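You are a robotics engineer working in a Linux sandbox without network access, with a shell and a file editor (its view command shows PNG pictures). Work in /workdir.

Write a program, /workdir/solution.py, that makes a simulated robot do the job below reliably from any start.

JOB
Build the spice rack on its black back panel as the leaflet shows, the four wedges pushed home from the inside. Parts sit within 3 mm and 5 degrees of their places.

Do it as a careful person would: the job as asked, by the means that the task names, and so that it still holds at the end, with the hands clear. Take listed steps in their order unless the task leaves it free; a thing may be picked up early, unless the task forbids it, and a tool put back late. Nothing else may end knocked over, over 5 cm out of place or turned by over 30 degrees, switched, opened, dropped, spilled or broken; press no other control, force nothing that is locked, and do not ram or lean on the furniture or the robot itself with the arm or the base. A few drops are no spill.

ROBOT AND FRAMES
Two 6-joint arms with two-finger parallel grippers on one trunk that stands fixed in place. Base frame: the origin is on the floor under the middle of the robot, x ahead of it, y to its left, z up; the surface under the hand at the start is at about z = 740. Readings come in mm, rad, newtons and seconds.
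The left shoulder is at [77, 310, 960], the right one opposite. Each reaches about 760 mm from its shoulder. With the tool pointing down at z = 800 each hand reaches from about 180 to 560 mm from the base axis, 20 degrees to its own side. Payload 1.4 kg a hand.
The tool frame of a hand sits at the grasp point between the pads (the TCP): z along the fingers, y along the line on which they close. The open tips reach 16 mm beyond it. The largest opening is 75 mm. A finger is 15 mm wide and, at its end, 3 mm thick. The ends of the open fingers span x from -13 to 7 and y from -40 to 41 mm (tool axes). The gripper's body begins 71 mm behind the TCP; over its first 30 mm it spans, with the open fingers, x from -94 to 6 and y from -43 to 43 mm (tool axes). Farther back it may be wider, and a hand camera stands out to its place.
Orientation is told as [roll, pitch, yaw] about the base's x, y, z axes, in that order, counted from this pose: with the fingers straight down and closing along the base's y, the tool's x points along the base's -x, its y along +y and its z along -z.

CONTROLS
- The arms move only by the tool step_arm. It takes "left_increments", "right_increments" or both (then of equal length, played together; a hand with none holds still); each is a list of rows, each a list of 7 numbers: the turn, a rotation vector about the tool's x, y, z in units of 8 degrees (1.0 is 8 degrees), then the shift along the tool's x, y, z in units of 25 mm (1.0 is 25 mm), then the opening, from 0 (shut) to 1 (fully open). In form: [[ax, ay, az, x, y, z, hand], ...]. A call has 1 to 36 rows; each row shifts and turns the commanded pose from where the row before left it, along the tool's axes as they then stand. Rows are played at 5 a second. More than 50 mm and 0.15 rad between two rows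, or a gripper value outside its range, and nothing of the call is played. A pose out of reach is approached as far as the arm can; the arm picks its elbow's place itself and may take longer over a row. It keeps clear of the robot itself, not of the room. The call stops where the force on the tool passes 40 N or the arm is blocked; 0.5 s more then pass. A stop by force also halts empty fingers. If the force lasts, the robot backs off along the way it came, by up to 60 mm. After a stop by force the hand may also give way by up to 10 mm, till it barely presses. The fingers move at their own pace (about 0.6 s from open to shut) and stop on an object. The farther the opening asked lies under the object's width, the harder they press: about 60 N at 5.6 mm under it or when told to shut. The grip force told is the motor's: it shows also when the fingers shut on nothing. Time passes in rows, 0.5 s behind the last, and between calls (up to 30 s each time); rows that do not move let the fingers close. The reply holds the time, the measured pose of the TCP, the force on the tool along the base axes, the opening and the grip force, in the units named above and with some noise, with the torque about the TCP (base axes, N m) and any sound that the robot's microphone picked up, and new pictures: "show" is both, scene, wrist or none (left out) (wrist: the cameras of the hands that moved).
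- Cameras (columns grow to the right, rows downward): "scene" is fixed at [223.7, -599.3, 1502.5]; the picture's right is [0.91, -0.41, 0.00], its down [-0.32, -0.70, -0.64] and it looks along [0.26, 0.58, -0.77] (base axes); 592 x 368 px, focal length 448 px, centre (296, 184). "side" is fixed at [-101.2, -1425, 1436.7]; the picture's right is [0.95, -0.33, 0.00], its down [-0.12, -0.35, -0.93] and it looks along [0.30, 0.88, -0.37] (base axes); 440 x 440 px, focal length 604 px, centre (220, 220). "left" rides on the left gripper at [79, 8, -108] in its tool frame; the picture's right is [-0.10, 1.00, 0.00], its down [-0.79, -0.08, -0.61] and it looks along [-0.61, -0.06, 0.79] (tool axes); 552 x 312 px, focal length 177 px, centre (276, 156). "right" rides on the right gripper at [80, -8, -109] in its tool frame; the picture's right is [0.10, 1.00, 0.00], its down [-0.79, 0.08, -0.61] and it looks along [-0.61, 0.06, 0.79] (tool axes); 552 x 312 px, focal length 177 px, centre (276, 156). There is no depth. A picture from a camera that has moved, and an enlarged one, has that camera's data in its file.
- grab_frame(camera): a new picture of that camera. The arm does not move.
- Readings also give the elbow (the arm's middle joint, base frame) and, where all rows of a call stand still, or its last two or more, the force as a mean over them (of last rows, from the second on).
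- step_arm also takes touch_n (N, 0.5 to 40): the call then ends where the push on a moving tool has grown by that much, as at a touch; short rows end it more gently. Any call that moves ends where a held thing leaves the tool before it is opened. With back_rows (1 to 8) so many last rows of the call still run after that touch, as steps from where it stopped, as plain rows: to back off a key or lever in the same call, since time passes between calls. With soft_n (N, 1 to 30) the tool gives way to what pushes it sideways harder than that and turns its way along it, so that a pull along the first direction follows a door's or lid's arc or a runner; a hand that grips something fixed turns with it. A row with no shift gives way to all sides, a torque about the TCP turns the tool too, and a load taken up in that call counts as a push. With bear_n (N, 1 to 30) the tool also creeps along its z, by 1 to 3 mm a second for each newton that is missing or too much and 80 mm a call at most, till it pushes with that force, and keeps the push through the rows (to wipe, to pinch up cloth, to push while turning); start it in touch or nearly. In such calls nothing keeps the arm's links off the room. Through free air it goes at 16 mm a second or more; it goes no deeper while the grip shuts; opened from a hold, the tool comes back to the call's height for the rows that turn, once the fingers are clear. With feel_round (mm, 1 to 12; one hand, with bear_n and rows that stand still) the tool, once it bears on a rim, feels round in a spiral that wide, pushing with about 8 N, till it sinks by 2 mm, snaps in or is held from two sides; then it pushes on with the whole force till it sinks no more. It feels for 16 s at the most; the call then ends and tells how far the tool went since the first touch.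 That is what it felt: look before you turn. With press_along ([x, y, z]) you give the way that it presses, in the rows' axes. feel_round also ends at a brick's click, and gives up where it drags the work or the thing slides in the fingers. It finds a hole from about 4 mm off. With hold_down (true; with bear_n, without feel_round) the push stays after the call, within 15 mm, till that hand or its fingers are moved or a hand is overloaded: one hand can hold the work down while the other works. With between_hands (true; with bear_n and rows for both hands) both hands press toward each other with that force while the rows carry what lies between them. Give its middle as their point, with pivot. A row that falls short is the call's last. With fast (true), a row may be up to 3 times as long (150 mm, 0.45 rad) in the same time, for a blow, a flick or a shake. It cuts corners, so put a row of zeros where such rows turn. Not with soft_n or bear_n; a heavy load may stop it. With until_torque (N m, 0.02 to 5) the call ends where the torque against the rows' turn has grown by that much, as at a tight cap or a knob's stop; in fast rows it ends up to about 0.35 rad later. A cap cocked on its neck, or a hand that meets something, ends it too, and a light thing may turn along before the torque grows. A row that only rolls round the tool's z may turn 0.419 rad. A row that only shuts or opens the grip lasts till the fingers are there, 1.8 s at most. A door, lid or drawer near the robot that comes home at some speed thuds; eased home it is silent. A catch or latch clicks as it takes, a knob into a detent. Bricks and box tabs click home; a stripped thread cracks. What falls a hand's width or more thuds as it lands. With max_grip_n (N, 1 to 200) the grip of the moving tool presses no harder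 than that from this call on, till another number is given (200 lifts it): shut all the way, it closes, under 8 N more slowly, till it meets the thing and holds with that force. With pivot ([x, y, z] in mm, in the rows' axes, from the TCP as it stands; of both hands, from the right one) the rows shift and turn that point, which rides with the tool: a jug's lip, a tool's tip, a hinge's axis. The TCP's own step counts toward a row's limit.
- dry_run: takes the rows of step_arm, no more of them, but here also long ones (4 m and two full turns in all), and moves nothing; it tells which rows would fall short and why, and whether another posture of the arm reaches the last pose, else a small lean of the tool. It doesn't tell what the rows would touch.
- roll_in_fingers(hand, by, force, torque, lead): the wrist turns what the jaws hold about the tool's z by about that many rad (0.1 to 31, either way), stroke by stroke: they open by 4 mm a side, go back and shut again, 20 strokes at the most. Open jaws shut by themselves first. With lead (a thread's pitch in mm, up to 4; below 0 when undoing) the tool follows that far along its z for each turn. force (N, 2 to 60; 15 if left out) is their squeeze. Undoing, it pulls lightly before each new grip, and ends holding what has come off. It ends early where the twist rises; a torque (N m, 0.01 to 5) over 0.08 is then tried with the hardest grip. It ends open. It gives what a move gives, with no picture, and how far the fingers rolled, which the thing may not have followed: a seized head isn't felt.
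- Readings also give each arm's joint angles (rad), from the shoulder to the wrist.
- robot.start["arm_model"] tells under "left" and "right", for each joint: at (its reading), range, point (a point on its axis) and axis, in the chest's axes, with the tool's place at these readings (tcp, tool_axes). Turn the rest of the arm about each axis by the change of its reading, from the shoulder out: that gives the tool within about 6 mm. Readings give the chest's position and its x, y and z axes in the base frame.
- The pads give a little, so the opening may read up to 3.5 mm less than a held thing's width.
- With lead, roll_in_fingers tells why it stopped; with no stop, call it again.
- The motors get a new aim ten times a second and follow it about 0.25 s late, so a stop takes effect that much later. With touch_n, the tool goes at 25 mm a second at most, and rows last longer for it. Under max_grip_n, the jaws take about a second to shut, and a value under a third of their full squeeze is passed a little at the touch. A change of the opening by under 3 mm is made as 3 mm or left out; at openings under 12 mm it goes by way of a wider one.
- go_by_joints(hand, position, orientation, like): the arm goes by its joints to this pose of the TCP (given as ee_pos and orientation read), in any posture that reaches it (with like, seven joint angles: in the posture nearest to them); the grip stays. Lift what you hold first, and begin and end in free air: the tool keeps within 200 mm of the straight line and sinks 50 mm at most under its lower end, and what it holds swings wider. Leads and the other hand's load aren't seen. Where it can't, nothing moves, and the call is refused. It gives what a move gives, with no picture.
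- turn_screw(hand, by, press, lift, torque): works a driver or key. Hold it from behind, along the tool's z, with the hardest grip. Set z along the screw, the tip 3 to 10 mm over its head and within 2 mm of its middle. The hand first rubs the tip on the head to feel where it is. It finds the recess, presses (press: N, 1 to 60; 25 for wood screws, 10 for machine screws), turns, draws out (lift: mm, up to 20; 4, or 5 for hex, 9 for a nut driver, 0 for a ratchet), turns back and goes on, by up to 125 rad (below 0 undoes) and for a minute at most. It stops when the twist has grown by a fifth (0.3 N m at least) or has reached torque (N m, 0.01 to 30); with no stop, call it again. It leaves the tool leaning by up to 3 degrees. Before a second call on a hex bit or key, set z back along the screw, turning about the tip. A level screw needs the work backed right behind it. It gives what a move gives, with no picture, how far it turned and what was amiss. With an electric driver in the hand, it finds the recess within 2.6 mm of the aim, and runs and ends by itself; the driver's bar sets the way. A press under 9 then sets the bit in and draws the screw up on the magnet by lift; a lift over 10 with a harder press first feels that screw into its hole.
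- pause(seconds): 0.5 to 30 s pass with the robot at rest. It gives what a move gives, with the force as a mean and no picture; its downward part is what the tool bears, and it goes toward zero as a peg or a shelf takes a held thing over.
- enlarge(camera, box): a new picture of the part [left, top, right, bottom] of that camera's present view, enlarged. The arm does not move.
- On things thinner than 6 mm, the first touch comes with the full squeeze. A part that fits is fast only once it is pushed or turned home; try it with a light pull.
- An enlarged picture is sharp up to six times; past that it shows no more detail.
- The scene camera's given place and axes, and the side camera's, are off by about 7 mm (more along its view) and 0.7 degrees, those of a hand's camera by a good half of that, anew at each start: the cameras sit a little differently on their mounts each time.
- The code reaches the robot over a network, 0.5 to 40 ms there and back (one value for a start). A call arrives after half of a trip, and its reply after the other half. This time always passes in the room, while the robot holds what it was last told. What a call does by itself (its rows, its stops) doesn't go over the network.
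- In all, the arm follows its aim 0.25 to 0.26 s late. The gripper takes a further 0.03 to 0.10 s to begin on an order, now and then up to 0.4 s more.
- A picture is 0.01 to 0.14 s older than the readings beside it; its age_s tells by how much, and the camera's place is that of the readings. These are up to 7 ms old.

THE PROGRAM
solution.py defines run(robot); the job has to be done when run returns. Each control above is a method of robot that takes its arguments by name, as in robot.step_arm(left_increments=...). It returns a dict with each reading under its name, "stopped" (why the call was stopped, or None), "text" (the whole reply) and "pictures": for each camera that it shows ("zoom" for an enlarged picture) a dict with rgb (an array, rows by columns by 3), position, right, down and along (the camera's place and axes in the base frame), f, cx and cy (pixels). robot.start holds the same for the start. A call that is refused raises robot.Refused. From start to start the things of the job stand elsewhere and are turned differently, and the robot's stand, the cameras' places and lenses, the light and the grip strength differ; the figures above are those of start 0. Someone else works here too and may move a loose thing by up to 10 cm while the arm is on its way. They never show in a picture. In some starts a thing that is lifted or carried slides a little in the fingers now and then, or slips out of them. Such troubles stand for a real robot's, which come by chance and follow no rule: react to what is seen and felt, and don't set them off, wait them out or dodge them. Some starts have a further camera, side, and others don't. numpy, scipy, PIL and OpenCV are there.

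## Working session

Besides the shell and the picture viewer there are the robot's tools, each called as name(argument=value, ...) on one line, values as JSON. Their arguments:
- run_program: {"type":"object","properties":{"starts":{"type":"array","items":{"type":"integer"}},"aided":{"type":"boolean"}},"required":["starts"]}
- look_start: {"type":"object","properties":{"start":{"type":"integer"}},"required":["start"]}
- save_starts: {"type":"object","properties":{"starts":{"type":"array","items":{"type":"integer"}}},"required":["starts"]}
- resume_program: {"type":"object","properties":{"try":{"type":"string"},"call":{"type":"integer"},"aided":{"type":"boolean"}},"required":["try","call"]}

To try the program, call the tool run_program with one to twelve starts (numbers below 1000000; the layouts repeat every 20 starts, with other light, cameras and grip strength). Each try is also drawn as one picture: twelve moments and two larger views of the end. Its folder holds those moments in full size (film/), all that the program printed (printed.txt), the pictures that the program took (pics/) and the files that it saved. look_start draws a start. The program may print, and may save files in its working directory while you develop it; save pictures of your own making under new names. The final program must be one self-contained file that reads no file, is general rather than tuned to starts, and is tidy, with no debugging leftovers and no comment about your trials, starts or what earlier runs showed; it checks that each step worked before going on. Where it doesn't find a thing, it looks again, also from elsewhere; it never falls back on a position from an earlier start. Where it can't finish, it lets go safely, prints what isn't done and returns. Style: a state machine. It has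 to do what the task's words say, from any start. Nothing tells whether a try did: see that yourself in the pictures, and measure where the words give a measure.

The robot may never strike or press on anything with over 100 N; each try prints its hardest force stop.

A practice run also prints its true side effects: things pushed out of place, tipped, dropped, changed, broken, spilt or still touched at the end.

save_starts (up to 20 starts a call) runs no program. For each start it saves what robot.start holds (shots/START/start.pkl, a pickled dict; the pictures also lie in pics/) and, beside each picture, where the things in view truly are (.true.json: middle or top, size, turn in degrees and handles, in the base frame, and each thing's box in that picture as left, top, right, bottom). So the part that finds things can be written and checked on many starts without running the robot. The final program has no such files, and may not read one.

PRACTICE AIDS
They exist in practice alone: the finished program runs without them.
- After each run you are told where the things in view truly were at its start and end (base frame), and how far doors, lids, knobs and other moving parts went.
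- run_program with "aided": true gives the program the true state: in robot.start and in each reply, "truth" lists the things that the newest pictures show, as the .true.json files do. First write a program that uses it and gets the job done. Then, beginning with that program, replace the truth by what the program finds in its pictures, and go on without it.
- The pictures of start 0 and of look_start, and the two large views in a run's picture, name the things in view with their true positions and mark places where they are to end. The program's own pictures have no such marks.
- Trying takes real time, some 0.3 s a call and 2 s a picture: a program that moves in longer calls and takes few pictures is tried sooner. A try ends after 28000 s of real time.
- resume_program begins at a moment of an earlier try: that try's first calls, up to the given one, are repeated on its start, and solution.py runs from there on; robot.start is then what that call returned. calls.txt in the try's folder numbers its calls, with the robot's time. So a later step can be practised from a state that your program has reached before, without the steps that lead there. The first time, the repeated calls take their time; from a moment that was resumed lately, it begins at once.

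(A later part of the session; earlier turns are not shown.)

```bash
cd /workdir; cat src/f_survey.py; diff src/f_survey.py src_040/f_survey.py; cat t38.py; cat sd.py
```

```text
# ---------------------------------------------------------------- finding things

def ramp(x, low, high):
    return np.clip((x - low) / (high - low), 0, 1)


def tones(rgb):
    """Log brightness, redness and greenness."""
    red, green, blue = np.moveaxis(np.log(rgb + 15), -1, 0)
    return np.concatenate([colour(rgb), (green - (red + blue) / 2)[..., None]], -1)


def relative_tones(shots, views):
    """For each view, the tones of its pixels less those of the bench, as that camera sees it."""
    middle = np.mgrid[240:640:8, -400:400:8, BENCH_Z:BENCH_Z + 1].reshape(3, -1).T
    for shot, view in zip(shots, views):
        rgb = np.vstack([v.colours_at(middle) for s, v in zip(shots, views) if s.hand is shot.hand])
        blue = rgb[:, 2] - rgb[:, 0]
        yield tones(view.smooth) - np.median(tones(rgb[blue > np.median(blue)]), axis=0)


def cues(light, red, green):
    """From 0 to 1, how much a colour is of each kind; its tones are given relative to the bench's."""
    warm, dark = ramp(red, 0.15, 0.4), ramp(light, -0.4, -0.7) * ramp(red, 0.5, 0.3)
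    coloured = ramp(np.abs(green), 0.1, 0.2)
    return {"warm": warm, "dark": dark, "pale": warm * ramp(light, 0, 0.4) * ramp(red, 1.1, 0.85),
            "bench": ramp(np.abs(red), 0.3, 0.15) * ramp(light, -0.9, -0.6) * (1 - coloured),
            "thing": np.max([ramp(red, 0.35, 0.5), ramp(light, -0.7, -1.0), ramp(light, 0.5, 0.8), coloured], axis=0)}


class Sweep:
    """What several shots agree on, at any height over the bench. What the screens hide is left out."""

    PITCH = BenchMap.PITCH / 2
    CELLS = np.indices(2 * np.array(BenchMap.SHAPE)).transpose(1, 2, 0) * PITCH + BenchMap.CORNER

    def __init__(self, shots, screens=()):
        self.views = [shot.fixed_view() for shot in shots]
        self.cues = [cues(*np.moveaxis(relative, 2, 0)) for relative in relative_tones(shots, self.views)]
        for view in self.views:
            view.hide([apply(t.world, t.board.corners()) for t in screens], 1.5)

    def points(self, height):
        return np.dstack([self.CELLS, np.full(self.CELLS.shape[:2], BENCH_Z + height)])

    def level(self, cue, height):
        """For each cell at this height, from 0 to 1, how surely every view that sees it shows the cue there."""
        sums, origin = np.array([0.3, 0.4]), [*BenchMap.CORNER, BENCH_Z + height, 1]
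        for view, shown in zip(self.views, self.cues):
            camera = view.camera.world
            lens = np.array([[view.f, 0, view.centre[0]], [0, view.f, view.centre[1]], [0, 0, 1]])
            warp = lens @ inv(camera)[:3] @ np.c_[[0, self.PITCH, 0, 0], [self.PITCH, 0, 0, 0], origin]
            votes = (np.dstack([1 - shown[cue], np.ones_like(shown[cue])]) * (1 - view.hidden[..., None])).astype(np.float32)
            votes = cv2.warpPerspective(votes, warp, self.CELLS.shape[1::-1], flags=cv2.INTER_LINEAR | cv2.WARP_INVERSE_MAP)
            squares = ((self.CELLS[:, :1, 0] - camera[0, 3]) ** 2 + (self.CELLS[:1, :, 1] - camera[1, 3]) ** 2
                       + (origin[2] - camera[2, 3]) ** 2) / 450 ** 2
            sums = sums + votes / (1 + squares * squares * squares)[..., None]
        return np.exp(-2.5 * sums[..., 0] / sums[..., 1]).astype(np.float32)

    def section(self, board, T, height):
        """A template of the board's cross-section at a height, set against a ring round it."""
        half = int(max(board.size) / 2 / self.PITCH) + 14
        offsets = (np.indices((2 * half + 1,) * 2).reshape(2, -1).T - half) * self.PITCH
        local = apply(inv(T @ board.plane), np.c_[offsets, np.full(len(offsets), BENCH_Z + height)])
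        inside = (np.abs(local) <= board.half).all(1)
        inside[inside] = board.contains(local[inside, :2])
        away = cv2.distanceTransform((~inside).reshape(2 * half + 1, -1).astype(np.uint8), cv2.DIST_L2, 3) * self.PITCH
        inside, ring = away == 0, (away > 2.5) & (away < 8 + min(board.size[:2]) / 15)
        return (inside / inside.sum() - ring / ring.sum()).astype(np.float32)

    def bare(self):
        """The largest patch of bench that nothing stands on."""
        bare = cv2.morphologyEx((self.level("bench", 0) > 0.45).astype(np.uint8), cv2.MORPH_OPEN, np.ones((5, 5), np.uint8))
        patches = cv2.connectedComponents(bare, connectivity=4)[1]
        return patches == 1 + np.bincount(patches.ravel(), minlength=2)[1:].argmax()

    def behind_front_edge(self):
        return self.CELLS[..., 0] > self.CELLS[(self.bare().sum(1) > 60).argmax(), 0, 0] + 12

    def candidates(self, board, sign, most):
        """The poses where the board shows its sign best, the best first."""
        levels = np.array([self.level(sign.cue, height) for height in sign.heights]) * self.behind_front_edge()
        best, best_yaw = np.full(levels[0].shape, -1.0), np.zeros(levels[0].shape)
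        for yaw in sign.yaws:
            score = np.mean([cv2.filter2D(level, -1, self.section(board, rot("z", yaw) @ sign.rest, height))
                             for level, height in zip(levels, sign.heights)], axis=0)
            best, best_yaw = np.maximum(best, score), np.where(score > best, yaw, best_yaw)
        for _ in range(most):
            cell = np.unravel_index(best.argmax(), best.shape)
            if best[cell] < 0.12:
                break
            yield shift(*self.CELLS[cell]) @ rot("z", best_yaw[cell]) @ sign.rest
            offsets = (self.CELLS - self.CELLS[cell]) @ rot("z", best_yaw[cell])[:2, :2]
            best[(np.abs(offsets) < board.size[:2] * [0.8, 0.5] + 10).all(2)] = -1


class Evidence:
    """How much each pixel of some shots speaks for a board's face or rim, and against the things known to be there.
    It finds a board that has fallen, in whatever attitude."""

    BINS, LOW, STEP = 48, np.array([-2.6, -0.8, -0.4]), np.array([0.08, 0.07, 0.02])
    RARE = 2e-5
    WALNUT_TONES = np.array([-0.8, 1.35, 0.1])
    WALNUT_COVARIANCE = np.array([[0.16, 0.028, 0.012], [0.028, 0.1225, 0.031], [0.012, 0.031, 0.01]])

    def __init__(self, shots, things, board):
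        self.board, self.patches, self.views = board, board.patches(), [shot.fixed_view() for shot in shots]
        self.depths, materials = map(np.array, zip(*[self._expect(view, things) for view in self.views]))
        bins = np.array([((relative - self.LOW) / self.STEP).clip(0, self.BINS - 1).astype(int) @ self.BINS ** np.arange(2, -1, -1)
                         for relative in relative_tones(shots, self.views)])
        near = (self.depths > 0) & (self.depths < 350)
        shares, self.maps = self._colour_shares(bins[near], materials[near]), []
        for shown, expected in zip(bins, materials):
            usual = np.max([cv2.dilate(np.uint8(expected == m), None) * share[shown] for m, share in enumerate(shares)], axis=0)
            self.maps.append(np.log((shares[[board.face, board.rim]][:, shown] + self.RARE) / (usual + self.RARE)).clip(-2, 3))

    @staticmethod
    def _expect(view, things):
        """The depth and the material that each pixel should show; no depth where it is not to be looked at."""
        pixels = np.indices(view.hidden.shape)[::-1, ::2, ::2]
        depth, material = (a.reshape(pixels.shape[1:]).repeat(2, 0).repeat(2, 1)[:view.size[1], :view.size[0]]
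                           for a in cast(things, view.camera.world[:3, 3], view.rays(pixels.reshape(2, -1).T + 0.5)))
        return np.pad(np.where(view.hidden, 0, depth)[1:-1, 1:-1], 1), material

    def _colour_shares(self, bins, materials):
        """For each material, the share of its pixels in each bin of colours."""
        shape = (self.BINS,) * 3
        counts = [gaussian_filter(np.bincount(bins[materials == m], minlength=self.BINS ** 3).reshape(shape) * 1.0, 1).ravel()
                  for m in range(len(LOOK))]
        away = (np.indices(shape).reshape(3, -1).T + 0.5) * self.STEP + self.LOW - self.WALNUT_TONES
        counts[WALNUT] = np.exp(-0.5 * (away @ np.linalg.inv(self.WALNUT_COVARIANCE) * away).sum(1))
        return np.array([count / max(count.sum(), 1) for count in counts])

    def _pixels(self, k, points):
        """Where the points are in a view, and whether nothing is in front of them."""
        view = self.views[k]
        p = apply(inv(view.camera.world), points)
        pixels = (view.centre + 0.5 + view.f * p[..., :2] / np.maximum(p[..., 2:], 1)).clip(0, view.size - 1).astype(int)
        at = pixels[..., 1], pixels[..., 0]
        return at, (p[..., 2] < self.depths[k][at] + 3) & (p[..., 2] > 30)

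    def _inside(self, points):
        """How much the views agree that each point is inside the board."""
        total, weights = 0, 0.5
        for k, view in enumerate(self.views):
            at, free = self._pixels(k, points)
            weight = free / (1 + (np.linalg.norm(points - view.camera.world[:3, 3], axis=1) / 400) ** 6)
            total, weights = total + weight * self.maps[k].max(0)[at], weights + weight
        return total / weights

    def _score(self, R, p, every, chosen):
        """The evidence that the chosen views give for each of some poses, from every so many patches."""
        points, normals, on_rim = (column[::every] for column in self.patches)
        placed, total = points @ R.swapaxes(1, 2) + p[:, None], 0
        for k in chosen:
            sight = self.views[k].camera.world[:3, 3] - p
            facing = ((sight[:, None] @ R)[:, 0] @ normals.T).clip(0) * 250 / (sight ** 2).sum(1, keepdims=True)
            at, free = self._pixels(k, placed)
            total = total + (self.maps[k][(on_rim, *at)] * free * facing).mean(1)
        return total

    def _climb(self, seeds, rng, count=2000):
        """Draws poses that hold one of the seeds, and improves the best by random steps. Returns a few, the best first."""
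        size = self.board.size
        chosen = sorted((k for k in range(len(self.views)) if self._pixels(k, seeds)[1].any()),
                        key=lambda k: np.linalg.norm(self.views[k].camera.world[:3, 3] - seeds[0]))[:8]
        R = Rotation.from_euler("xyz", rng.normal(0, [25 / size[1], (35 / size[0]) ** 0.7, 9], (count, 3))).as_matrix()
        p = rng.choice(seeds, count) - 0.7 * (R @ rng.choice(self.patches[0], count)[..., None])[..., 0]
        score, scale = self._score(R, p, 5, chosen), np.r_[np.sqrt(size / 40), 2 / np.maximum(np.roll(size, 1), np.roll(size, 2))]
        for step, kept, every in zip(np.geomspace(7, 0.7, 12), np.geomspace(120, 8, 12).astype(int), np.repeat([5, 3, 1], 4)):
            best, shape = np.argsort(-score)[:kept], (kept, 400 // kept + 4, 6)
            moves = rng.normal(0, step * scale, shape) * (rng.random(shape) < 0.6)
            moves[:, 0] = 0
            p = p[best, None] + moves[..., :3] @ R[best].swapaxes(1, 2)
            R = R[best, None] @ Rotation.from_rotvec(moves[..., 3:].reshape(-1, 3)).as_matrix().reshape(kept, -1, 3, 3)
            score = self._score(R.reshape(-1, 3, 3), p.reshape(-1, 3), every, chosen).reshape(kept, -1)
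            R, p, score = (column[np.arange(kept), score.argmax(1)] for column in (R, p, score))
        return [pose(p[k], R[k]) for k in np.argsort(-score)]

    def candidates(self, points, most):
        """For each of the likeliest places among some points, a few poses that differ."""
        rng, length = np.random.default_rng(0), self.board.size[0]
        for _ in range(most):
            worth = self._inside(points)
            points, worth = points[worth > 0.3], worth[worth > 0.3]
            if len(points) < 3:
                break
            likely = points[np.argsort(-worth)[:1500]]
            masses = [(worth[near] ** 2).sum() for near in cKDTree(points).query_ball_point(likely, length / 12 + 6)]
            distances = np.linalg.norm(points - likely[np.argmax(masses)], axis=1)
            near = distances < length / 3
            poses = self._climb(points[near & (worth >= np.median(worth[near]))], rng)
            poses[1:1] = [poses[0] @ OTHER_FACE] if self.board is WEDGE else []
            yield [T for k, T in enumerate(poses) if all(gap(T, S)[1] > 25 for S in poses[:k])][:4]
            for view, depths in zip(self.views, self.depths):
                view.hide([apply(poses[0], self.board.corners())], 1.5)
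                depths[view.hidden > 0] = 0
            points = points[distances > 12]


def resting(board, foot=0.0):
    return shift(z=BENCH_Z + foot + board.size[2] / 2)


Sign = collections.namedtuple("Sign", "rest cue heights yaws")

# How each thing rests, the cue that shows it, the heights over the bench where it does, and the headings to try.
SIGNS = {
    BACK: Sign(resting(BACK), "dark", [11.5], range(0, 180, 4)),
    RAIL: Sign(resting(RAIL), "warm", [8], range(0, 180, 3)),
    SHELF: Sign(resting(SHELF, 6), "pale", [65.5], range(0, 180, 3)),
    SIDE: Sign(resting(SIDE, 6), "pale", [77, 103.5], range(0, 360, 3)),
    DIVIDER: Sign(resting(DIVIDER, 6), "pale", [65.5], range(0, 180, 4)),
    LEAFLET: Sign(shift(z=BENCH_Z + 1) @ rot("x", -27) @ shift(0, 10, 148.5), "warm", [6, 30], range(-130, -49)),
    WEDGE: Sign(resting(WEDGE), "warm", [5], range(0, 180, 10)),
}
KIT = {BACK: 1, SIDE: 2, SHELF: 2, DIVIDER: 1, RAIL: 2, WEDGE: 4}
HOLDERS = 5

# The dust extractor that hangs over the bench, above the cameras' sight: boxes, from the middle of the fixed holders.
EXTRACTOR = np.array([[(186, 340, 290), (240, 418, 304)], [(230, 296, 282), (385, 461, 312)], [(253, 330, 207), (363, 428, 800)]])


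def overlap(board, T, thing, scale=1.0):
    """Whether a board at this pose, shrunk to the scale, would touch the thing or pass through it."""
    local = apply(inv(thing.world @ thing.board.plane) @ T, scale * board.skin)
    local = local[(np.abs(local) < thing.board.half + [0, 0, 1]).all(1)]
    return thing.board.contains(local[:, :2]).sum() > len(board.skin) / 10


Trial = collections.namedtuple("Trial", "score agreement pose")


class Survey:
    """Looks over the bench with both hands' cameras, finds the parts, and learns how the arms' readings err."""

    # Where the tool goes, for the left hand: x, y, z, heading and tilt.
    STATIONS = ((340, 70, 960, -20, -5), (400, 230, 950, -75, 0), (470, 330, 930, -25, 15),
                (330, 300, 950, 20, -5), (440, 70, 940, 45, 10), (270, 110, 950, 60, -15))

    FAIR = {SIDE: 0.3, SHELF: 0.3, DIVIDER: 0.3, RAIL: 0.55, WEDGE: 0.55}

    def __init__(self, work, shots):
        self.work, self.belief, self.shots = work, work.belief, shots
        for part in work.all(*KIT):
            self.belief.forget(part)
        self.before, self.views = Belief().become(self.belief), [shot.fixed_view() for shot in shots]

    @classmethod
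    def go_round(cls, work, turn):
        """Takes the shots; each turn from slightly other places."""
        shots, aside = [], shift(0, 35 * np.sin(2.4 * turn)) @ rot("z", 15 * np.sin(1.7 * turn))
        for hand in work.hands:
            work.make_way_for(hand)
            hand.opening = hand.FULL_OPENING
            for x, y, z, heading, tilt in cls.STATIONS:
                poses = [shift(x, y * hand.side, z) @ aside @ rot("z", heading * hand.side) @ rot("y", -tilt - more) @ DOWN
                         for more in range(0, 20, 3)]
                with contextlib.suppress(OutOfReach):
                    work.travel(hand, poses[(hand.postures(poses)[1] > 0.1).argmax()])
                    shots.append(hand.shoot())
        return cls(work, shots)

    def calibrate(self, mm, degrees):
        """Fits the arms' errors and the parts' places to all shots, beginning with the doubts from before them."""
        self.belief.become(self.before)
        parts = self.work.all(*KIT)
        for part in parts:
            if part.parent is None:
                self.belief.put(part, play_at_rest(part.world, mm, degrees))
        for shot in self.shots:
            self.work.study([shot], parts)
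        for hand in self.work.hands:
            hand.update_pose()
        self.views = [shot.fixed_view() for shot in self.shots]

    def trial(self, board, T, cov, *but):
        """Fits the board from a pose to the shots that show it best.
        The agreement is not a number where too little of the board is in view."""
        thing, belief, others = Node(T, None, board), Belief(), self.work.standing(*but)
        belief.put(thing, cov)
        views = sorted(self.views, key=lambda v: -len(edge_points(v, thing, others + [thing], 4)[0]))[:6]
        fit = Fit(belief, [thing], others, views)
        fit.step(views, 5, 12, 40).loosen(6).step(views, 4, 5)
        return Trial(fit.score, fit.found[thing] if fit.count[thing] >= 15 else np.nan, thing.local)

    def confirm(self, board, poses, cov, *but):
        """The best fit from any of the poses."""
        return max((self.trial(board, T, cov, *but) for T in poses), key=lambda trial: trial.score)

    def is_there(self, part):
        """Whether the part, or one that is mounted on it, shows where it is thought to be."""
        return any(self.trial(t.board, t.world, spread(1.5, 1), t).agreement > 0.4 for t in self.work.things if part in t.chain())

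    def forget_strays(self):
        """Drops the loose parts that no longer show where they were."""
        for part in self.work.all(*KIT):
            if part.parent is None and part is not self.work.back:
                trial = self.trial(part.board, part.world, play_at_rest(part.world, 3, 3), part)
                if trial.agreement < self.FAIR[part.board] - 0.1:
                    self.work.remove(part)

    def find_back(self):
        work = self.work
        for T in Sweep(self.shots).candidates(BACK, SIGNS[BACK], 1):
            work.back = back = work.back or work.add(BACK, T)
            back.local = min(T, T @ rot("z", 180), key=lambda S: gap(S, back.local)[1])
            self.calibrate(12, 4)
            if not any(t.parent is back for t in work.things):
                back.local = self.confirm(BACK, [back.local, back.local @ rot("z", 180)], on_bench(2, 1), back).pose

    def lacks(self, board):
        return len(self.work.all(board)) < KIT[board]

    def trials_of_standing(self, board, most, lifts=(0,)):
        """The best fit at each of the places that show the sign of a board in its proper attitude."""
        screens = [t for t in self.work.things if t.board is not BACK] if board is WEDGE else []
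        turns = (0, 180) if board in (SIDE, WEDGE) else (0,)
        for T in Sweep(self.shots, screens).candidates(board, SIGNS[board], most):
            if not any(overlap(board, T, thing) for thing in self.work.things):
                yield self.confirm(board, [shift(z=z) @ T @ rot("z", turn) for turn in turns for z in lifts],
                                   on_bench(4, 1 + 300 / board.size[0]))

    def search(self, board):
        """Adds the parts of this kind that are not known yet. The upright boards stand in holders at first;
        later they may also stand on the bench or on the back panel."""
        work, upright = self.work, board in (SIDE, SHELF, DIVIDER)
        in_holder = upright and len(work.all(PLATE)) < HOLDERS
        trials = self.trials_of_standing(board, KIT[board] + 7, (0, -6, 6) if upright and not in_holder else (0,))
        for trial in sorted((t for t in trials if t.agreement > self.FAIR[board]), key=lambda t: -t.score * t.agreement):
            if self.lacks(board) and not any(overlap(board, trial.pose, thing) for thing in work.things):
                part = work.add(board, trial.pose, on_bench(3, 3))
                if in_holder and all(np.linalg.norm((part.world - plate.world)[:2, 3]) > 25 for plate in work.all(PLATE)):
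                    work.add_holder(part)

    def trial_of_fallen(self, board, T):
        """Fits the board freely, and also lying flat, which is far likelier."""
        slack = 1 + 150 / board.size[0]
        free = self.trial(board, T, spread(2, [4, slack, slack]))
        T = self.work.at_rest(board, free.pose)
        flat = self.trial(board, T, play_at_rest(T, 2.5, slack))
        return max(flat, free._replace(score=0.93 * free.score - 5), key=lambda trial: trial.score)

    def landing_places(self, board):
        """Points that a fallen board may hold: over the bench where it was found bare, and over the kit and its holders."""
        work, bench = self.work, self.work.bench
        bare = cv2.morphologyEx(np.uint8(bench.bare), cv2.MORPH_CLOSE, np.ones((15, 15), np.uint8)) > 0
        low, high = bare & ~bench.under_any(work.all(LEAFLET), -20), bench.under_any(work.all(PLATE, *KIT), 15)
        layers = [(bench.cells[low if height < board.size[0] / 2 + 2 else high], BENCH_Z + height) for height in range(3, 105, 5)]
        return np.vstack([np.c_[cells, np.full(len(cells), z)] for cells, z in layers])

    def is_plausible(self, board, trial, places):
        return (trial.agreement > 0.58 and trial.score > 50 and board.foot(trial.pose) > BENCH_Z - 3 - board.size[0] / 40
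                and np.linalg.norm(places - trial.pose[:3, 3], axis=1).min() < 12
                and not any(overlap(board, trial.pose, thing, 0.5) for thing in self.work.things))

    def search_fallen(self, board):
        """Once the bench has been mapped, adds the rails or wedges that are not known, however they lie."""
        work = self.work
        while work.bench.bare.any() and self.lacks(board):
            places = self.landing_places(board)
            trials = [self.trial_of_fallen(board, T) for poses in Evidence(self.shots, work.things, board).candidates(places, 6) for T in poses]
            trials = [trial for trial in [*trials, *self.trials_of_standing(board, 4)] if self.is_plausible(board, trial, places)]
            if not trials:
                break
            T = max(trials, key=lambda trial: trial.score).pose
            T = T @ rot("x", 180) if board is RAIL and T[2, 2] < 0 else T
            work.add(board, T, play_at_rest(T, 3, 3))

    def map_bench(self):
        """Notes where the bench is bare, and piles up points where other people's things stand."""
        bench, things = self.work.bench, self.work.things
        sweep, own = Sweep(self.shots, things), bench.under_any(things, 16)
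        bench.bare |= sweep.bare()[::2, ::2] | bench.under_any(things, 8)
        solid, clutter = ~own & sweep.behind_front_edge()[::2, ::2], []
        for height in range(5, 200, 12):
            solid &= (sweep.level("thing", height) > 0.45)[::2, ::2]
            rim = solid & (cv2.erode(solid.astype(np.uint8), np.ones((3, 3), np.uint8)) == 0)
            clutter.append(sweep.points(height)[::2, ::2][rim])
        self.work.clutter = np.vstack(clutter)
        holders = [plate.world[:3, 3] for plate in self.work.all(PLATE)]
        for hand in self.work.hands if len(holders) == HOLDERS else ():
            hand.overhead = EXTRACTOR + np.mean(holders, axis=0)

    def run(self):
        """Looks for the parts that are not known. Returns the kinds that are still missing."""
        work = self.work
        if work.back is None or not self.is_there(work.back):
            self.find_back()
        else:
            self.calibrate(3, 1.5)
        if work.back is None or not self.is_there(work.back):
            return [BACK]
        self.forget_strays()
        self.search_fallen(RAIL)
        for board in filter(self.lacks, (RAIL, SHELF, SIDE, DIVIDER)):
            self.search(board)
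            self.calibrate(5, 2)
        if not work.all(LEAFLET):
            for T in Sweep(self.shots, work.things).candidates(LEAFLET, SIGNS[LEAFLET], 1):
                work.add(LEAFLET, T)
        self.search_fallen(WEDGE)
        if self.lacks(WEDGE):
            self.search(WEDGE)
        self.map_bench()
        return list(filter(self.lacks, KIT))
314,316d313
<     def lacks(self, board):
<         return len(self.work.all(board)) < KIT[board]
< 
322c319
<             if not any(overlap(board, T, thing) for thing in self.work.things):
---
>             if len(self.work.all(board)) < KIT[board] and not any(overlap(board, T, thing) for thing in self.work.things):
331,333c328,331
<         trials = self.trials_of_standing(board, KIT[board] + 7, (0, -6, 6) if upright and not in_holder else (0,))
<         for trial in sorted((t for t in trials if t.agreement > self.FAIR[board]), key=lambda t: -t.score * t.agreement):
<             if self.lacks(board) and not any(overlap(board, trial.pose, thing) for thing in work.things):
---
>         if len(work.all(board)) == KIT[board]:
>             return
>         for trial in self.trials_of_standing(board, KIT[board] + 5, (0, -6, 6) if upright and not in_holder else (0,)):
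>             if trial.agreement > self.FAIR[board]:
362c360
<         while work.bench.bare.any() and self.lacks(board):
---
>         while work.bench.bare.any() and len(work.all(board)) < KIT[board]:
398c396
<         for board in filter(self.lacks, (RAIL, SHELF, SIDE, DIVIDER)):
---
>         for board in (RAIL, SHELF, SIDE, DIVIDER):
400c398
<             self.calibrate(5, 2)
---
>         self.calibrate(5, 2)
405,406c403
<         if self.lacks(WEDGE):
<             self.search(WEDGE)
---
>         self.search(WEDGE)
408c405
<         return list(filter(self.lacks, KIT))
---
>         return [board for board, number in KIT.items() if len(work.all(board)) < number]
from sd import *
ts=Survey.trials_of_standing;LOG=[]
def tos(S,b,*a):
    r=list(ts(S,b,*a));r2=sorted(r,key=lambda t:-t.score*np.nan_to_num(t.agreement));T=[t for t in r2 if off(s,b,t.pose)<9];F=[t for t in r2 if off(s,b,t.pose)>=9]
    f=lambda t:'%.0f/%.2f'%(t.score,t.agreement)
    LOG.append(NAMES[b][:2]+' '+','.join(map(f,T[:KIT[b]]))+' F '+(f(max(F,key=lambda t:np.nan_to_num(t.agreement))) if F else '-'));return r
Survey.trials_of_standing=tos
for a in sys.argv[1:]:
    s,W,S=sdata(a);t=time.time();LOG.clear();miss=S.run()
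    bad=[name(p)+fmt(p.world) for p in W.all(*KIT) if off(s,p.board,p.world)>6]
    print(a,'%.0fs'%(time.time()-t),' | '.join(LOG),'MISSING' if miss else '',*[NAMES[b] for b in miss],'BAD' if bad else '',*bad,flush=True)
    with open(f'v/sv{a}.pkl','wb') as f: pickler(f,None).dump(S)
"""survey data of runs 041+"""
from devrun import *
def sdata(a):
    s,turn=(int(x) for x in (a+'.0').split('.')[:2])
    W,*shots=restore(open(glob.glob(f'/workdir/runs/04[1-9]_start{s}/S.pkl')[0],'rb'))
    return s,W,Survey(W,shots[turn])
def off(s,b,T): return min(np.linalg.norm((n.world-T)[:3,3]) for n in truth_nodes(M,start_truth(s)) if n.board is b)
```

```bash
cd /workdir; cat src/e_work.py; cat src/b_fit.py
```

```text
# ---------------------------------------------------------------- looking, taking and putting down

def on_bench(mm, degrees):
    return spread([mm, mm, 0.15], [0.1, 0.1, degrees])


SEATED = spread(0.25, 0.15)
SEEN, MISSING, HIDDEN = "seen", "missing", "hidden"


class Lost(Setback):
    """A part is not where it was thought to be."""

    def __init__(self, part):
        super().__init__(f"a {NAMES[part.board]} is not where it was")
        self.part = part


def play_at_rest(T, mm, degrees):
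    """Covariance, in its own frame, of a part's shift and turn on what it lies on. One that leans may go any way."""
    gain = adjoint(pose(R=T[:3, :3].T))
    return gain @ on_bench(mm, degrees) @ gain.T if gap(T, flattened(T))[1] < 1 else spread(mm, degrees)


def is_upright(part):
    return part.world[2, 2] > 0.98


def play_in_fingers(part, mm, degrees):
    """Covariance, in the part's frame, of a slide and a twist between the pads."""
    gain = adjoint(inv(part.local))
    return gain @ spread([mm, 0.4, mm], [0.7, degrees, 0.7]) @ gain.T


class Workplace:
    """The two hands and what they know of the bench."""

    FAINT, PLAIN = 0.4, 0.85
    CLEARLY_BETTER = 15.0

    def __init__(self, robot):
        self.robot, self.belief, self.bench = robot, Belief(), BenchMap()
        self.hands = [Hand(robot, name, self.belief) for name in ("left", "right")]
        self.things, self.back, self.clutter, self.eyes = [], None, np.zeros((0, 3)), []

    def add(self, board, T, cov=None, parent=None):
        thing = Node(T, parent, board)
        self.things.append(thing)
        if cov is not None:
            self.belief.put(thing, cov)
        return thing

    def remove(self, thing):
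        self.things.remove(thing)
        self.belief.forget(thing)

    def add_holder(self, part):
        """Adds the plate and the cleats that keep a board upright."""
        self.add(PLATE, levelled(part.world, BENCH_Z + 3))
        for way in (-1, 1):
            self.add(CLEAT, levelled(part.world, BENCH_Z + 17) @ shift(y=way * (part.board.size[1] / 2 + 5)))

    def all(self, *boards):
        return [t for t in self.things if t.board in boards]

    def standing(self, *but):
        """All things that no hand holds."""
        return [t for t in self.things if t not in but and t not in [hand.held for hand in self.hands]]

    def obstacles(self, *but):
        return Obstacles(self.standing(*but), self.clutter)

    def parts_near(self, T, distance, *but):
        return [t for t in self.standing(*but) if t.board not in FIXTURES
                and np.linalg.norm(apply(t.world, t.board.skin) - T[:3, 3], axis=1).min() < distance]

    def at_rest(self, board, T):
        """The pose laid flat on the bench, or on the thing below it whose top is nearer to its foot."""
        T = flattened(T)
        skins = [apply(t.world, t.board.skin) for t in self.standing()]
        tops = [skin[:, 2].max() for skin in skins if np.linalg.norm(skin[:, :2] - T[:2, 3], axis=1).min() < board.size[0] / 2]
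        return board.set_on(min([BENCH_Z] + tops, key=lambda z: abs(z - board.foot(T))), T)

    # -- looking

    def find_mount(self, hand):
        box = hand.shoot().view().box_round(apply(hand.pose, block((8, -10), (-48, 48), (16, -12))), 3)
        view = View(hand.enlarged(box), hand.camera)
        fit = FingerFit(hand, view).step([view], 8, 30, 200).loosen(8).step([view], 8, 8)
        if fit.found[fit.fingers] > 0.5:
            self.belief.absorb(fit)
        else:
            fit.undo()
        self.belief.forget(fit.fingers)
        return fit.found[fit.fingers] > 0.5

    def study(self, shots, targets, close_ups=(), slips=None, twins=()):
        """Fits the targets to a shot from one hand or from each, and to close-ups of some points while the shots
        are new. The slips give, for some targets, how far they may have gone if they no longer fit where they were,
        and the twins, other poses of theirs that they might be mistaken for.
        Returns, for each target, whether it is seen, missing or hidden."""
        wide, near, targets = [shot.view() for shot in shots], [], list(targets)
        verdicts = dict.fromkeys(targets, MISSING)

        def fitted(belief):
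            fit = Fit(belief, targets, self.things, wide)
            fit.step(wide, 8, 35, 150).loosen(8).step(wide, 6, 10)
            if close_ups:
                near[:] = near or [shot.close_up(view.box_round(points())) for shot, view in zip(shots, wide) for points in close_ups]
                fit.loosen(8).step(wide + near, 8, 28, 40)
            return fit.loosen(4).step(wide + near, 8, 10).loosen(2).step(wide + near, 8, 5).undo()

        def rival(turn):
            bold, places = Belief().become(self.belief), {thing: thing.local for thing in slips}
            for thing, cov in slips.items():
                thing.local = thing.local @ turn
                bold.widen(thing, cov)
            fit = fitted(bold)
            for thing, T in places.items():
                thing.local = T
            return fit.score - self.CLEARLY_BETTER, fit, bold

        while targets:
            fit, belief = fitted(self.belief), self.belief
            if slips and (twins or min(fit.found[t] for t in slips) < self.PLAIN):
                _, fit, belief = max([(fit.score, fit, belief), *map(rival, [np.eye(4), *twins])], key=lambda r: r[0])
            missing = [t for t in targets if fit.count[t] >= 8 and fit.found[t] < self.FAINT]
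            if not missing:
                self.belief.become(belief).absorb(fit.redo())
                verdicts.update({t: SEEN if fit.count[t] >= 8 else HIDDEN for t in targets})
                break
            targets.remove(min(missing, key=fit.found.get))
            slips = {t: cov for t, cov in (slips or {}).items() if t in targets}
        return verdicts

    def look(self, hands, targets, close_ups=(), slips=None, twins=()):
        shots = [hand.shoot(*[other for other in hands if other is not hand]) for hand in hands]
        verdicts = self.study(shots, targets, close_ups, slips, twins)
        for hand in hands:
            hand.keep_correction()
        return verdicts

    @staticmethod
    def close_ups(part, points):
        """For each of some points of a part, a function that tells what a close-up of it has to show."""
        return [lambda p=p: apply(part.world, p + np.array(block((-32, 32), (-24, 24), (-12, 34)))) for p in points]

    # -- moving

    def swing(self, hand, target):
        """Brings the tool near a pose, round the things on the bench."""
        load = hand.held and Solid(apply(hand.held.local, hand.held.board.corners()), 2)
        goal, margin = (result[0] for result in hand.postures([target]))
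        for detour in (0, 0.4, 1.0) if margin > 0 else ():
            with contextlib.suppress(OutOfReach):
                return hand.follow(find_route(hand, goal, self.obstacles(), load, detour))
        raise OutOfReach(f"the {hand.name} arm cannot get to where it is needed")

    def travel(self, hand, target):
        self.swing(hand, target)
        hand.settle(target, 2.0, 0.8)

    def park(self, hand):
        rest = shift(300, hand.side * 370, 980) @ rot("z", hand.side * 10) @ DOWN
        if gap(hand.pose, rest)[0] > 20:
            self.swing(hand, rest)

    def other(self, hand):
        return self.hands[hand is self.hands[0]]

    def make_way_for(self, hand):
        self.park(self.other(hand))

    def watch(self, hand, tools, points, facing):
        """Brings the other hand to where its camera sees the points that this hand works on from the tool poses.
        Returns the hands that can look."""
        watcher = self.other(hand)
        T = viewpoint(watcher, hand, tools, points, facing, self.standing(), self.obstacles())
        watcher.opening = watcher.FULL_OPENING
        if T is not None:
            with contextlib.suppress(OutOfReach):
                self.swing(watcher, T)
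                return [hand, watcher]
        self.park(watcher)
        return [hand]

    # -- taking and letting go

    def close_on(self, hand, part, grasp):
        """Closes the hand on a part, looking at it on the way."""
        self.make_way_for(hand)
        hand.opening, planned = grasp.opening, part.world
        self.travel(hand, planned @ grasp.approach @ HOVER)
        hand.grasp, self.eyes = grasp, [hand]
        close_ups = self.close_ups(part, [grasp.approach[:3, 3] - [0, 0, 14]])
        doubts = [END_FOR_END if is_upright(part) else OTHER_FACE] if part.board is WEDGE and not part.parent else []
        for height, twins in ((28, doubts), (0, [])):
            self.belief.widen(part, play_at_rest(planned, 1.5, 1.5))
            if self.look([hand], [part], close_ups, {part: play_at_rest(planned, 10, 8)}, twins)[part] != SEEN:
                raise Lost(part)
            if np.any(np.array(gap(planned, part.world)) > (25, 20)):
                raise Setback(f"a {NAMES[part.board]} lies otherwise than was thought")
            hand.glide(part.world @ grasp.approach @ shift(z=-height))
            hand.settle(part.world @ grasp.approach @ shift(z=-height))
        hand.grip(0)
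        if not hand.is_holding():
            raise Lost(part)

    def take(self, hand, part, grasp):
        """Grips a part, which the fingers centre and turn into line, and looks at it there before it is lifted."""
        self.close_on(hand, part, grasp)
        hand.held = part
        part.attach(hand.frame)
        twist = to_vector(inv(grasp.approach) @ inv(part.local)) * [1, 0, 1, 0, 1, 0]
        part.local = inv(grasp.tool @ from_vector(twist))
        self.belief.put(part, play_in_fingers(part, 1.5 + abs(grasp.slew) / 10, 1.5))
        if self.look_at_held(hand, [], [grasp.tool[:3, 3] - [0, 0, 14]], 0)[part] == MISSING:
            hand.held = None
            raise Lost(part)

    def carry(self, hand, *targets, **options):
        """Moves the held part along straight lines through poses."""
        hand.glide(*[T @ inv(hand.held.local) for T in targets], **options)
        self.check_hold(hand)

    def bring(self, hand, T):
        """Carries the held part to a pose, round the things on the bench."""
        self.travel(hand, T @ inv(hand.held.local))
        self.check_hold(hand)

    @staticmethod
    def check_hold(hand):
        if not hand.is_holding():
            raise Setback(f"a {NAMES[hand.held.board]} has slipped out of the fingers")

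    def look_at_held(self, hand, company, points, play):
        """Looks at the held part, which has this much play since the last look unless it has slid.
        After a long way, with a play of 1 or more, it may have slid far down."""
        part = hand.held
        slides = [shift(*-depth * part.world[2, :3]) for depth in range(10, int(0.55 * part.board.size[2]), 10) if play >= 1]
        self.belief.widen(part, play_in_fingers(part, play, play))
        return self.look(self.eyes, [part] + company, self.close_ups(part, points), {part: play_in_fingers(part, 7, 6)}, slides)

    def touch_down(self, hand, T):
        """Lowers the held part to a pose, and on until the hand stays behind its command because the part bears."""
        tool = T @ inv(hand.held.local)
        self.carry(hand, shift(z=9) @ T)
        hand.settle(shift(z=9) @ tool, 1.2, 0.7)
        if hand.is_bearing():
            return
        for depth in range(4, 20, 3):
            self.carry(hand, shift(z=-depth) @ T, speed=28)
            if hand.pose[2, 3] - tool[2, 3] + depth > 3.2:
                break

    def put_down(self, hand, T):
        part, company = hand.held, self.parts_near(T, 120)
        foot = np.array([[0, 0, -part.board.size[2] / 2]])
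        self.eyes = [hand]
        self.bring(hand, LIFT @ T)
        if self.look_at_held(hand, company, foot, 1.0)[part] == MISSING:
            self.leave_below(hand)
            raise Lost(part)
        self.touch_down(hand, T)
        hand.glide(hand.pose)
        T = self.at_rest(part.board, shift(z=(T - part.world)[2, 3]) @ part.world)
        self.let_go(hand, T, None, play_at_rest(T, 2, 3))
        if self.look([hand], [part] + company, self.close_ups(part, foot), {part: play_at_rest(T, 8, 8)})[part] != SEEN:
            raise Lost(part)

    def leave_below(self, hand):
        """Sets the held part on whatever is below it."""
        hand.lower_until_touch()
        hand.held = None
        self.open_and_leave(hand)

    def let_go(self, hand, local, parent, cov):
        part, hand.held = hand.held, None
        part.local, part.parent = local, parent
        self.belief.put(part, cov)
        self.open_and_leave(hand)

    @staticmethod
    def open_and_leave(hand):
        opening, hand.grasp, hand.aim = hand.grasp.opening, None, hand.read
        hand.grip(opening)
        hand.glide(hand.pose @ HOVER)


# ---------------------------------------------------------------- fitting boards to pictures

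# Log brightness and log red-to-blue ratio of each material, and how much light and shade vary them.
LOOK = np.array([[4.6, -0.5], [5.0, 0.25], [3.7, -0.45], [5.0, 0.3], [5.1, 0.0], [4.5, 0.85], [3.9, 0.8], [4.5, 0.0]])
LOOK_SPREAD = np.array([[0.3, 0.12], [0.45, 0.15], [0.45, 0.2], [0.35, 0.12], [0.35, 0.1], [0.3, 0.25],
                        [0.35, 0.3], [1.0, 0.5]])


class Node:
    """A frame that hangs on another one, or on the robot's base."""

    def __init__(self, local, parent=None, board=None):
        self.local, self.parent, self.board = local, parent, board

    @property
    def world(self):
        return self.local if self.parent is None else self.parent.world @ self.local

    def chain(self):
        return [self] + ([] if self.parent is None else self.parent.chain())

    def attach(self, parent):
        self.local = self.world if parent is None else inv(parent.world) @ self.world
        self.parent = parent

    def move(self, step):
        self.local = self.local @ from_vector(step)


class Numbers:
    """Six unknown numbers that are not a pose."""

    def __init__(self, value=(0.0,) * 6):
        self.value = np.array(value, float)

    def move(self, step):
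        self.value = self.value + step


class Belief:
    """Joint covariance of everything that is uncertain. What is not listed here counts as exact."""

    def __init__(self):
        self.nodes, self.cov = [], np.zeros((0, 0))

    def _rows(self, nodes):
        return np.array([6 * self.nodes.index(n) + k for n in nodes for k in range(6)], int)

    def of(self, *nodes):
        return self.cov[np.ix_(self._rows(nodes), self._rows(nodes))]

    def forget(self, node):
        if node in self.nodes:
            rows = self._rows([node])
            self.cov = np.delete(np.delete(self.cov, rows, 0), rows, 1)
            self.nodes.remove(node)

    def put(self, node, cov, sources=()):
        """Makes the node's error a fresh noise plus the errors of the sources times their gains."""
        gain = np.zeros((6, len(self.cov)))
        for source, matrix in sources:
            gain[:, self._rows([source])] += matrix
        cross = gain @ self.cov
        self.cov = np.block([[self.cov, cross.T], [cross, cross @ gain.T + cov]])
        self.nodes.append(node)
        if self.nodes.count(node) > 1:
            self.forget(node)

    def widen(self, node, cov):
        self.put(node, cov, [(node, np.eye(6))] if node in self.nodes else [])

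    def become(self, other):
        self.nodes, self.cov = list(other.nodes), other.cov.copy()
        return self

    def absorb(self, fit):
        """Takes over a fit's result, and lets everything that is correlated with its nodes follow."""
        before = self.of(*fit.nodes)
        gain = np.linalg.solve(before, self.cov[self._rows(fit.nodes)]).T
        for node, step in zip(self.nodes, (gain @ fit.drift()).reshape(-1, 6)):
            if node not in fit.nodes:
                node.move(step)
        self.cov = self.cov - gain @ (before - fit.cov) @ gain.T
        self.cov = (self.cov + self.cov.T) / 2


class View:
    """A picture and the node of the camera that took it (x right, y down, z along the view)."""

    def __init__(self, picture, camera):
        self.camera = camera
        self.f, self.centre = picture["f"], np.array([picture["cx"], picture["cy"]]) - 0.5
        self.rgb = np.asarray(picture["rgb"])
        self.size = np.array(self.rgb.shape[1::-1])
        self.smooth = cv2.GaussianBlur(self.rgb.astype(np.float32), (0, 0), 0.7)
        self.hidden = np.zeros(self.rgb.shape[:2], np.uint8)

    def hide(self, solids, border):
        """Marks what lies behind convex solids, given by their corners, as not to be looked at."""
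        for corners in solids:
            corners = corners[apply(inv(self.camera.world), corners)[:, 2] > 5]
            if len(corners) < 3:
                continue
            hull = cv2.convexHull(np.clip(self.project(corners), -20000, 20000).astype(np.int32))
            cv2.fillConvexPoly(self.hidden, hull, 1)
            cv2.polylines(self.hidden, [hull], True, 1, int(2 * border) + 1)

    def box_round(self, points, most=4.0):
        """A box of the picture that holds the points, for enlarging by at most that factor."""
        pixels = np.clip(self.project(points), 0, self.size)
        half = np.clip(((np.ptp(pixels, axis=0) + 10) / self.size).max(), 1 / most, 1) * self.size / 2
        centre = np.clip((pixels.min(0) + pixels.max(0)) / 2, half, self.size - half)
        return np.r_[centre - half, centre + half].round().astype(int).tolist()

    def project(self, points):
        p = apply(inv(self.camera.world), points)
        return self.centre + self.f * p[..., :2] / np.maximum(p[..., 2:], 1e-3)

    def rays(self, pixels):
        flat = (pixels - self.centre) / self.f
        return np.c_[flat, np.ones(len(flat))] @ self.camera.world[:3, :3].T

    def shows(self, pixels, margin=3):
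        inside = ((pixels > margin) & (pixels < self.size - 1 - margin)).all(-1)
        at = np.clip(np.rint(pixels), 0, self.size - 1).astype(int)
        return inside & (self.hidden[at[..., 1], at[..., 0]] == 0)

    def colours_at(self, points):
        pixels = self.project(points)
        return self.smooth[tuple(np.rint(pixels[self.shows(pixels), ::-1]).astype(int).T)]

    def sample(self, pixels):
        pixels = pixels.astype(np.float32)
        return cv2.remap(self.smooth, pixels[..., 0], pixels[..., 1], cv2.INTER_LINEAR,
                         borderMode=cv2.BORDER_REPLICATE)


def colour(rgb):
    """Log brightness and log red-to-blue ratio."""
    return np.stack([np.log(rgb.mean(-1) + 15), np.log((rgb[..., 0] + 15) / (rgb[..., 2] + 15))], -1)


def cast(things, origin, rays):
    """First thing or bench that each ray meets: ray parameter and material."""
    down = rays[:, 2] < -1e-6
    hit = np.where(down, (BENCH_Z - origin[2]) / np.where(down, rays[:, 2], -1), np.inf)
    material = np.where(down, BENCH, UNKNOWN)
    for thing in things:
        t, m = thing.board.cast(thing.world, origin, rays)
        material, hit = np.where(t < hit, m, material), np.minimum(t, hit)
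    return hit, material


def edge_points(view, thing, things, spacing):
    """Points on the thing's visible edges: place, pixel, normal in the picture, materials at both sides, edge."""
    camera = view.camera.world
    to_camera = inv(camera) @ thing.world
    edges = thing.board.edges
    a, b = apply(to_camera, edges[:, 0]), apply(to_camera, edges[:, 1])
    index = np.flatnonzero(np.maximum(a[:, 2], b[:, 2]) > 25)
    a, b = a[index], b[index]
    for p, q in ((a, b), (b, a)):
        cut = p[:, 2] < 20
        p[cut] += (q[cut] - p[cut]) * ((20 - p[cut, 2]) / (q[cut, 2] - p[cut, 2]))[:, None]
    run = view.f * (b[:, :2] / b[:, 2:] - a[:, :2] / a[:, 2:])
    length = np.hypot(*run.T) + 1e-9
    count = np.where(length > 3.5, np.clip(np.rint(length / spacing), 1, 400), 0).astype(int)
    which = np.repeat(np.arange(len(a)), count)
    s = ((np.arange(len(which)) - np.repeat(np.cumsum(count) - count, count) + 0.5) / count[which])[:, None]
    wa, wb = (1 - s) / a[which, 2:], s / b[which, 2:]
    points = apply(camera, (a[which] * wa + b[which] * wb) / (wa + wb))
    pixels = view.project(points)
    keep = view.shows(pixels)
    which, points, pixels = which[keep], points[keep], pixels[keep]
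    sight = points + 0.05 * edges[index[which], 2] @ thing.world[:3, :3].T - camera[:3, 3]
    keep = (1 - cast(things, camera[:3, 3], sight)[0]) * np.linalg.norm(sight, axis=1) < 0.8
    which, points, pixels = which[keep], points[keep], pixels[keep]
    normals = run[which] @ np.array([[0, 1], [-1, 0]]) / length[which, None]
    beside = view.rays(np.vstack([pixels - 1.5 * normals, pixels + 1.5 * normals]))
    materials = cast(things, camera[:3, 3], beside)[1].reshape(2, -1).T
    return points, pixels, normals, materials, index[which]


def edge_candidates(view, pixels, normals, materials, reach, most=5):
    """The best colour steps along each normal: their offsets in pixels, their weights, and how sharp they are."""
    span = int(np.ceil(reach.max())) + 4
    offsets = np.arange(-span, span + 1.0)
    line = pixels[:, None] + offsets[:, None] * normals[:, None]
    across = normals[:, None, ::-1] * [1, -1]
    rgb = sum(view.sample(line + k * across) for k in (-1.5, 0, 1.5)) / 3
    slope = np.zeros(rgb.shape[:2])
    slope[:, 1:-1] = np.linalg.norm(rgb[:, 2:] - rgb[:, :-2], axis=2)
    left, mid, right = slope[:, 2:-4], slope[:, 3:-3], slope[:, 4:-2]
    tone = colour(rgb)
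    step = (tone[:, 5:-1] + tone[:, 6:] - tone[:, :-6] - tone[:, 1:-5]) / 2
    expected = LOOK[materials[:, 1]] - LOOK[materials[:, 0]]
    variance = (LOOK_SPREAD[materials] ** 2).sum(1) + (0.3 * expected) ** 2
    agreement = np.exp(-0.5 * ((step - 0.85 * expected[:, None]) ** 2 / variance[:, None]).sum(2))
    contrast = mid / (rgb[:, 3:-3].mean(2) + 40)
    sharp = contrast ** 2 / (contrast ** 2 + 0.16 ** 2) * view.shows(line[:, 3:-3], 2)
    sharp *= (mid > left) & (mid >= right) & (np.abs(offsets[3:-3]) <= reach[:, None] + 1)
    weight = sharp * (0.03 + agreement)
    place = np.where(sharp > 0, offsets[3:-3] + 0.5 * (left - right) / np.minimum(left - 2 * mid + right, -1e-6), 0.0)
    best = np.argsort(-weight, axis=1)[:, :most]
    return [np.take_along_axis(column, best, 1) for column in (place, weight, sharp)]


class Fit:
    """Moves cameras and things within their covariances until the boards' edges lie on the pictures' edges."""

    OUTLIER = 0.04
    NOISE = 0.55

    def __init__(self, belief, targets, things, views):
        self.targets, self.things = list(targets), list(dict.fromkeys(list(targets) + list(things)))
        chains = [n for end in self.targets + [v.camera for v in views] for n in end.chain()]
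        self.nodes = [n for n in dict.fromkeys(chains) if n in belief.nodes]
        self.prior = self.result = [n.local.copy() for n in self.nodes]
        self.cov = belief.of(*self.nodes)
        self.information = np.linalg.inv(self.cov)
        self.found, self.count, self.score = {}, {}, 0.0

    def drift(self):
        return np.concatenate([to_vector(inv(T) @ n.local) for T, n in zip(self.prior, self.nodes)])

    def outline(self, view, thing, spacing):
        return edge_points(view, thing, self.things, spacing)

    def _jacobian(self, view, thing, points, normals):
        camera = view.camera.world
        p = apply(inv(camera), points)
        pull = np.c_[normals, -(normals * p[:, :2]).sum(1) / p[:, 2]] * (view.f / p[:, 2:]) @ camera[:3, :3].T
        J = np.zeros((len(points), 6 * len(self.nodes)))
        for k, node in enumerate(self.nodes):
            sign = (node in thing.chain()) - (node in view.camera.chain())
            if sign:
                T = node.world
                J[:, 6 * k:6 * k + 3] = sign * pull @ T[:3, :3]
                J[:, 6 * k + 3:6 * k + 6] = sign * np.cross(points - T[:3, 3], pull) @ T[:3, :3]
        return J

    def _measure(self, views, spacing, reach):
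        rows = []
        for view in views:
            for number, thing in enumerate(self.targets):
                points, pixels, normals, materials, edge = self.outline(view, thing, spacing)
                if len(points):
                    J = self._jacobian(view, thing, points, normals)
                    doubt = np.sqrt(((J @ self.cov) * J).sum(1))
                    steps = edge_candidates(view, pixels, normals, materials, np.clip(3 * doubt, 3, reach))
                    share = 1 / np.sqrt(1 + np.bincount(edge)[edge] * spacing / 60)
                    plain = (np.abs(np.diff(LOOK[materials], axis=1)) > 0.45).any((1, 2))
                    crosswise = thing.board.crosswise[edge] if thing.board else np.zeros_like(plain)
                    rows.append((J, *steps, share, np.where(plain, number, -1), crosswise))
        return [np.concatenate(column) for column in zip(*rows)]

    def _match(self, moved, offsets, weights, blur):
        """For each hypothesis and point: the likelihood of the edge there and the offset that it suggests."""
        near = weights * np.exp(-0.5 * ((offsets - moved[..., None]) / blur) ** 2)
        total = near.sum(-1)
        return total, (near * offsets).sum(-1) / (total + 1e-12)

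    def step(self, views, spacing=6.0, reach=30.0, tries=1):
        """One round of measuring and moving; several tries start from draws of the present uncertainty."""
        rows = self._measure(views, spacing, reach)
        self.found, self.count = dict.fromkeys(self.targets, 0.0), dict.fromkeys(self.targets, 0)
        if not rows:
            return self
        J, offsets, weights, sharp, share, owner, crosswise = rows
        drift = self.drift()
        moves = np.random.default_rng(0).standard_normal((tries, len(drift))) @ np.linalg.cholesky(self.cov).T
        moves[0] = 0
        widest = np.clip(np.median(np.sqrt(((J @ self.cov) * J).sum(1))) / (1.5 if tries > 1 else 1), 1.0, reach / 4)
        for stage, blur in enumerate(np.r_[np.geomspace(widest, self.NOISE, 9), [self.NOISE] * 3]):
            total, aim = self._match(moves @ J.T, offsets, weights, blur)
            scores = np.log1p(total / self.OUTLIER) @ share
            scores -= 0.5 * (((moves + drift) @ self.information) * (moves + drift)).sum(1)
            kept = np.argsort(-scores)[:max(min(tries, 4), int(tries * 0.6 ** stage))]
            weight = total[kept] / (total[kept] + self.OUTLIER * 3) * share / blur ** 2
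            hessian = (J.T * weight[:, None]) @ J + self.information
            gradient = (weight * aim[kept]) @ J - self.information @ drift
            moves = np.linalg.solve(hessian, gradient[..., None])[..., 0]
        for node, step in zip(self.nodes, moves[0].reshape(-1, 6)):
            node.move(step)
        self.cov, self.score = np.linalg.inv(hessian[0]), scores.max()
        on_edge = self._match(J @ moves[0], offsets, weights + 0.12 * sharp, 0.9)[0] > 0.12
        for number, thing in enumerate(self.targets):
            self._judge(thing, on_edge[owner == number], crosswise[owner == number])
        return self

    def _judge(self, thing, on_edge, crosswise):
        """Notes the share of a thing's plain edges that were found. Only its crosswise ones tell a shift along it."""
        self.count[thing], self.found[thing] = len(on_edge), on_edge.sum() / max(len(on_edge), 1)
        if crosswise.sum() >= 12:
            self.found[thing] = min(self.found[thing], on_edge[crosswise].mean() + 0.1)

    def loosen(self, factor):
        """Widens the uncertainty again, but not beyond what it was before the fit."""
        self.cov = np.linalg.inv(self.information + (np.linalg.inv(self.cov) - self.information) / factor ** 2)
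        return self

    def undo(self):
        self.result = [node.local for node in self.nodes]
        for node, T in zip(self.nodes, self.prior):
            node.local = T.copy()
        return self

    def redo(self):
        for node, T in zip(self.nodes, self.result):
            node.local = T
        return self
```

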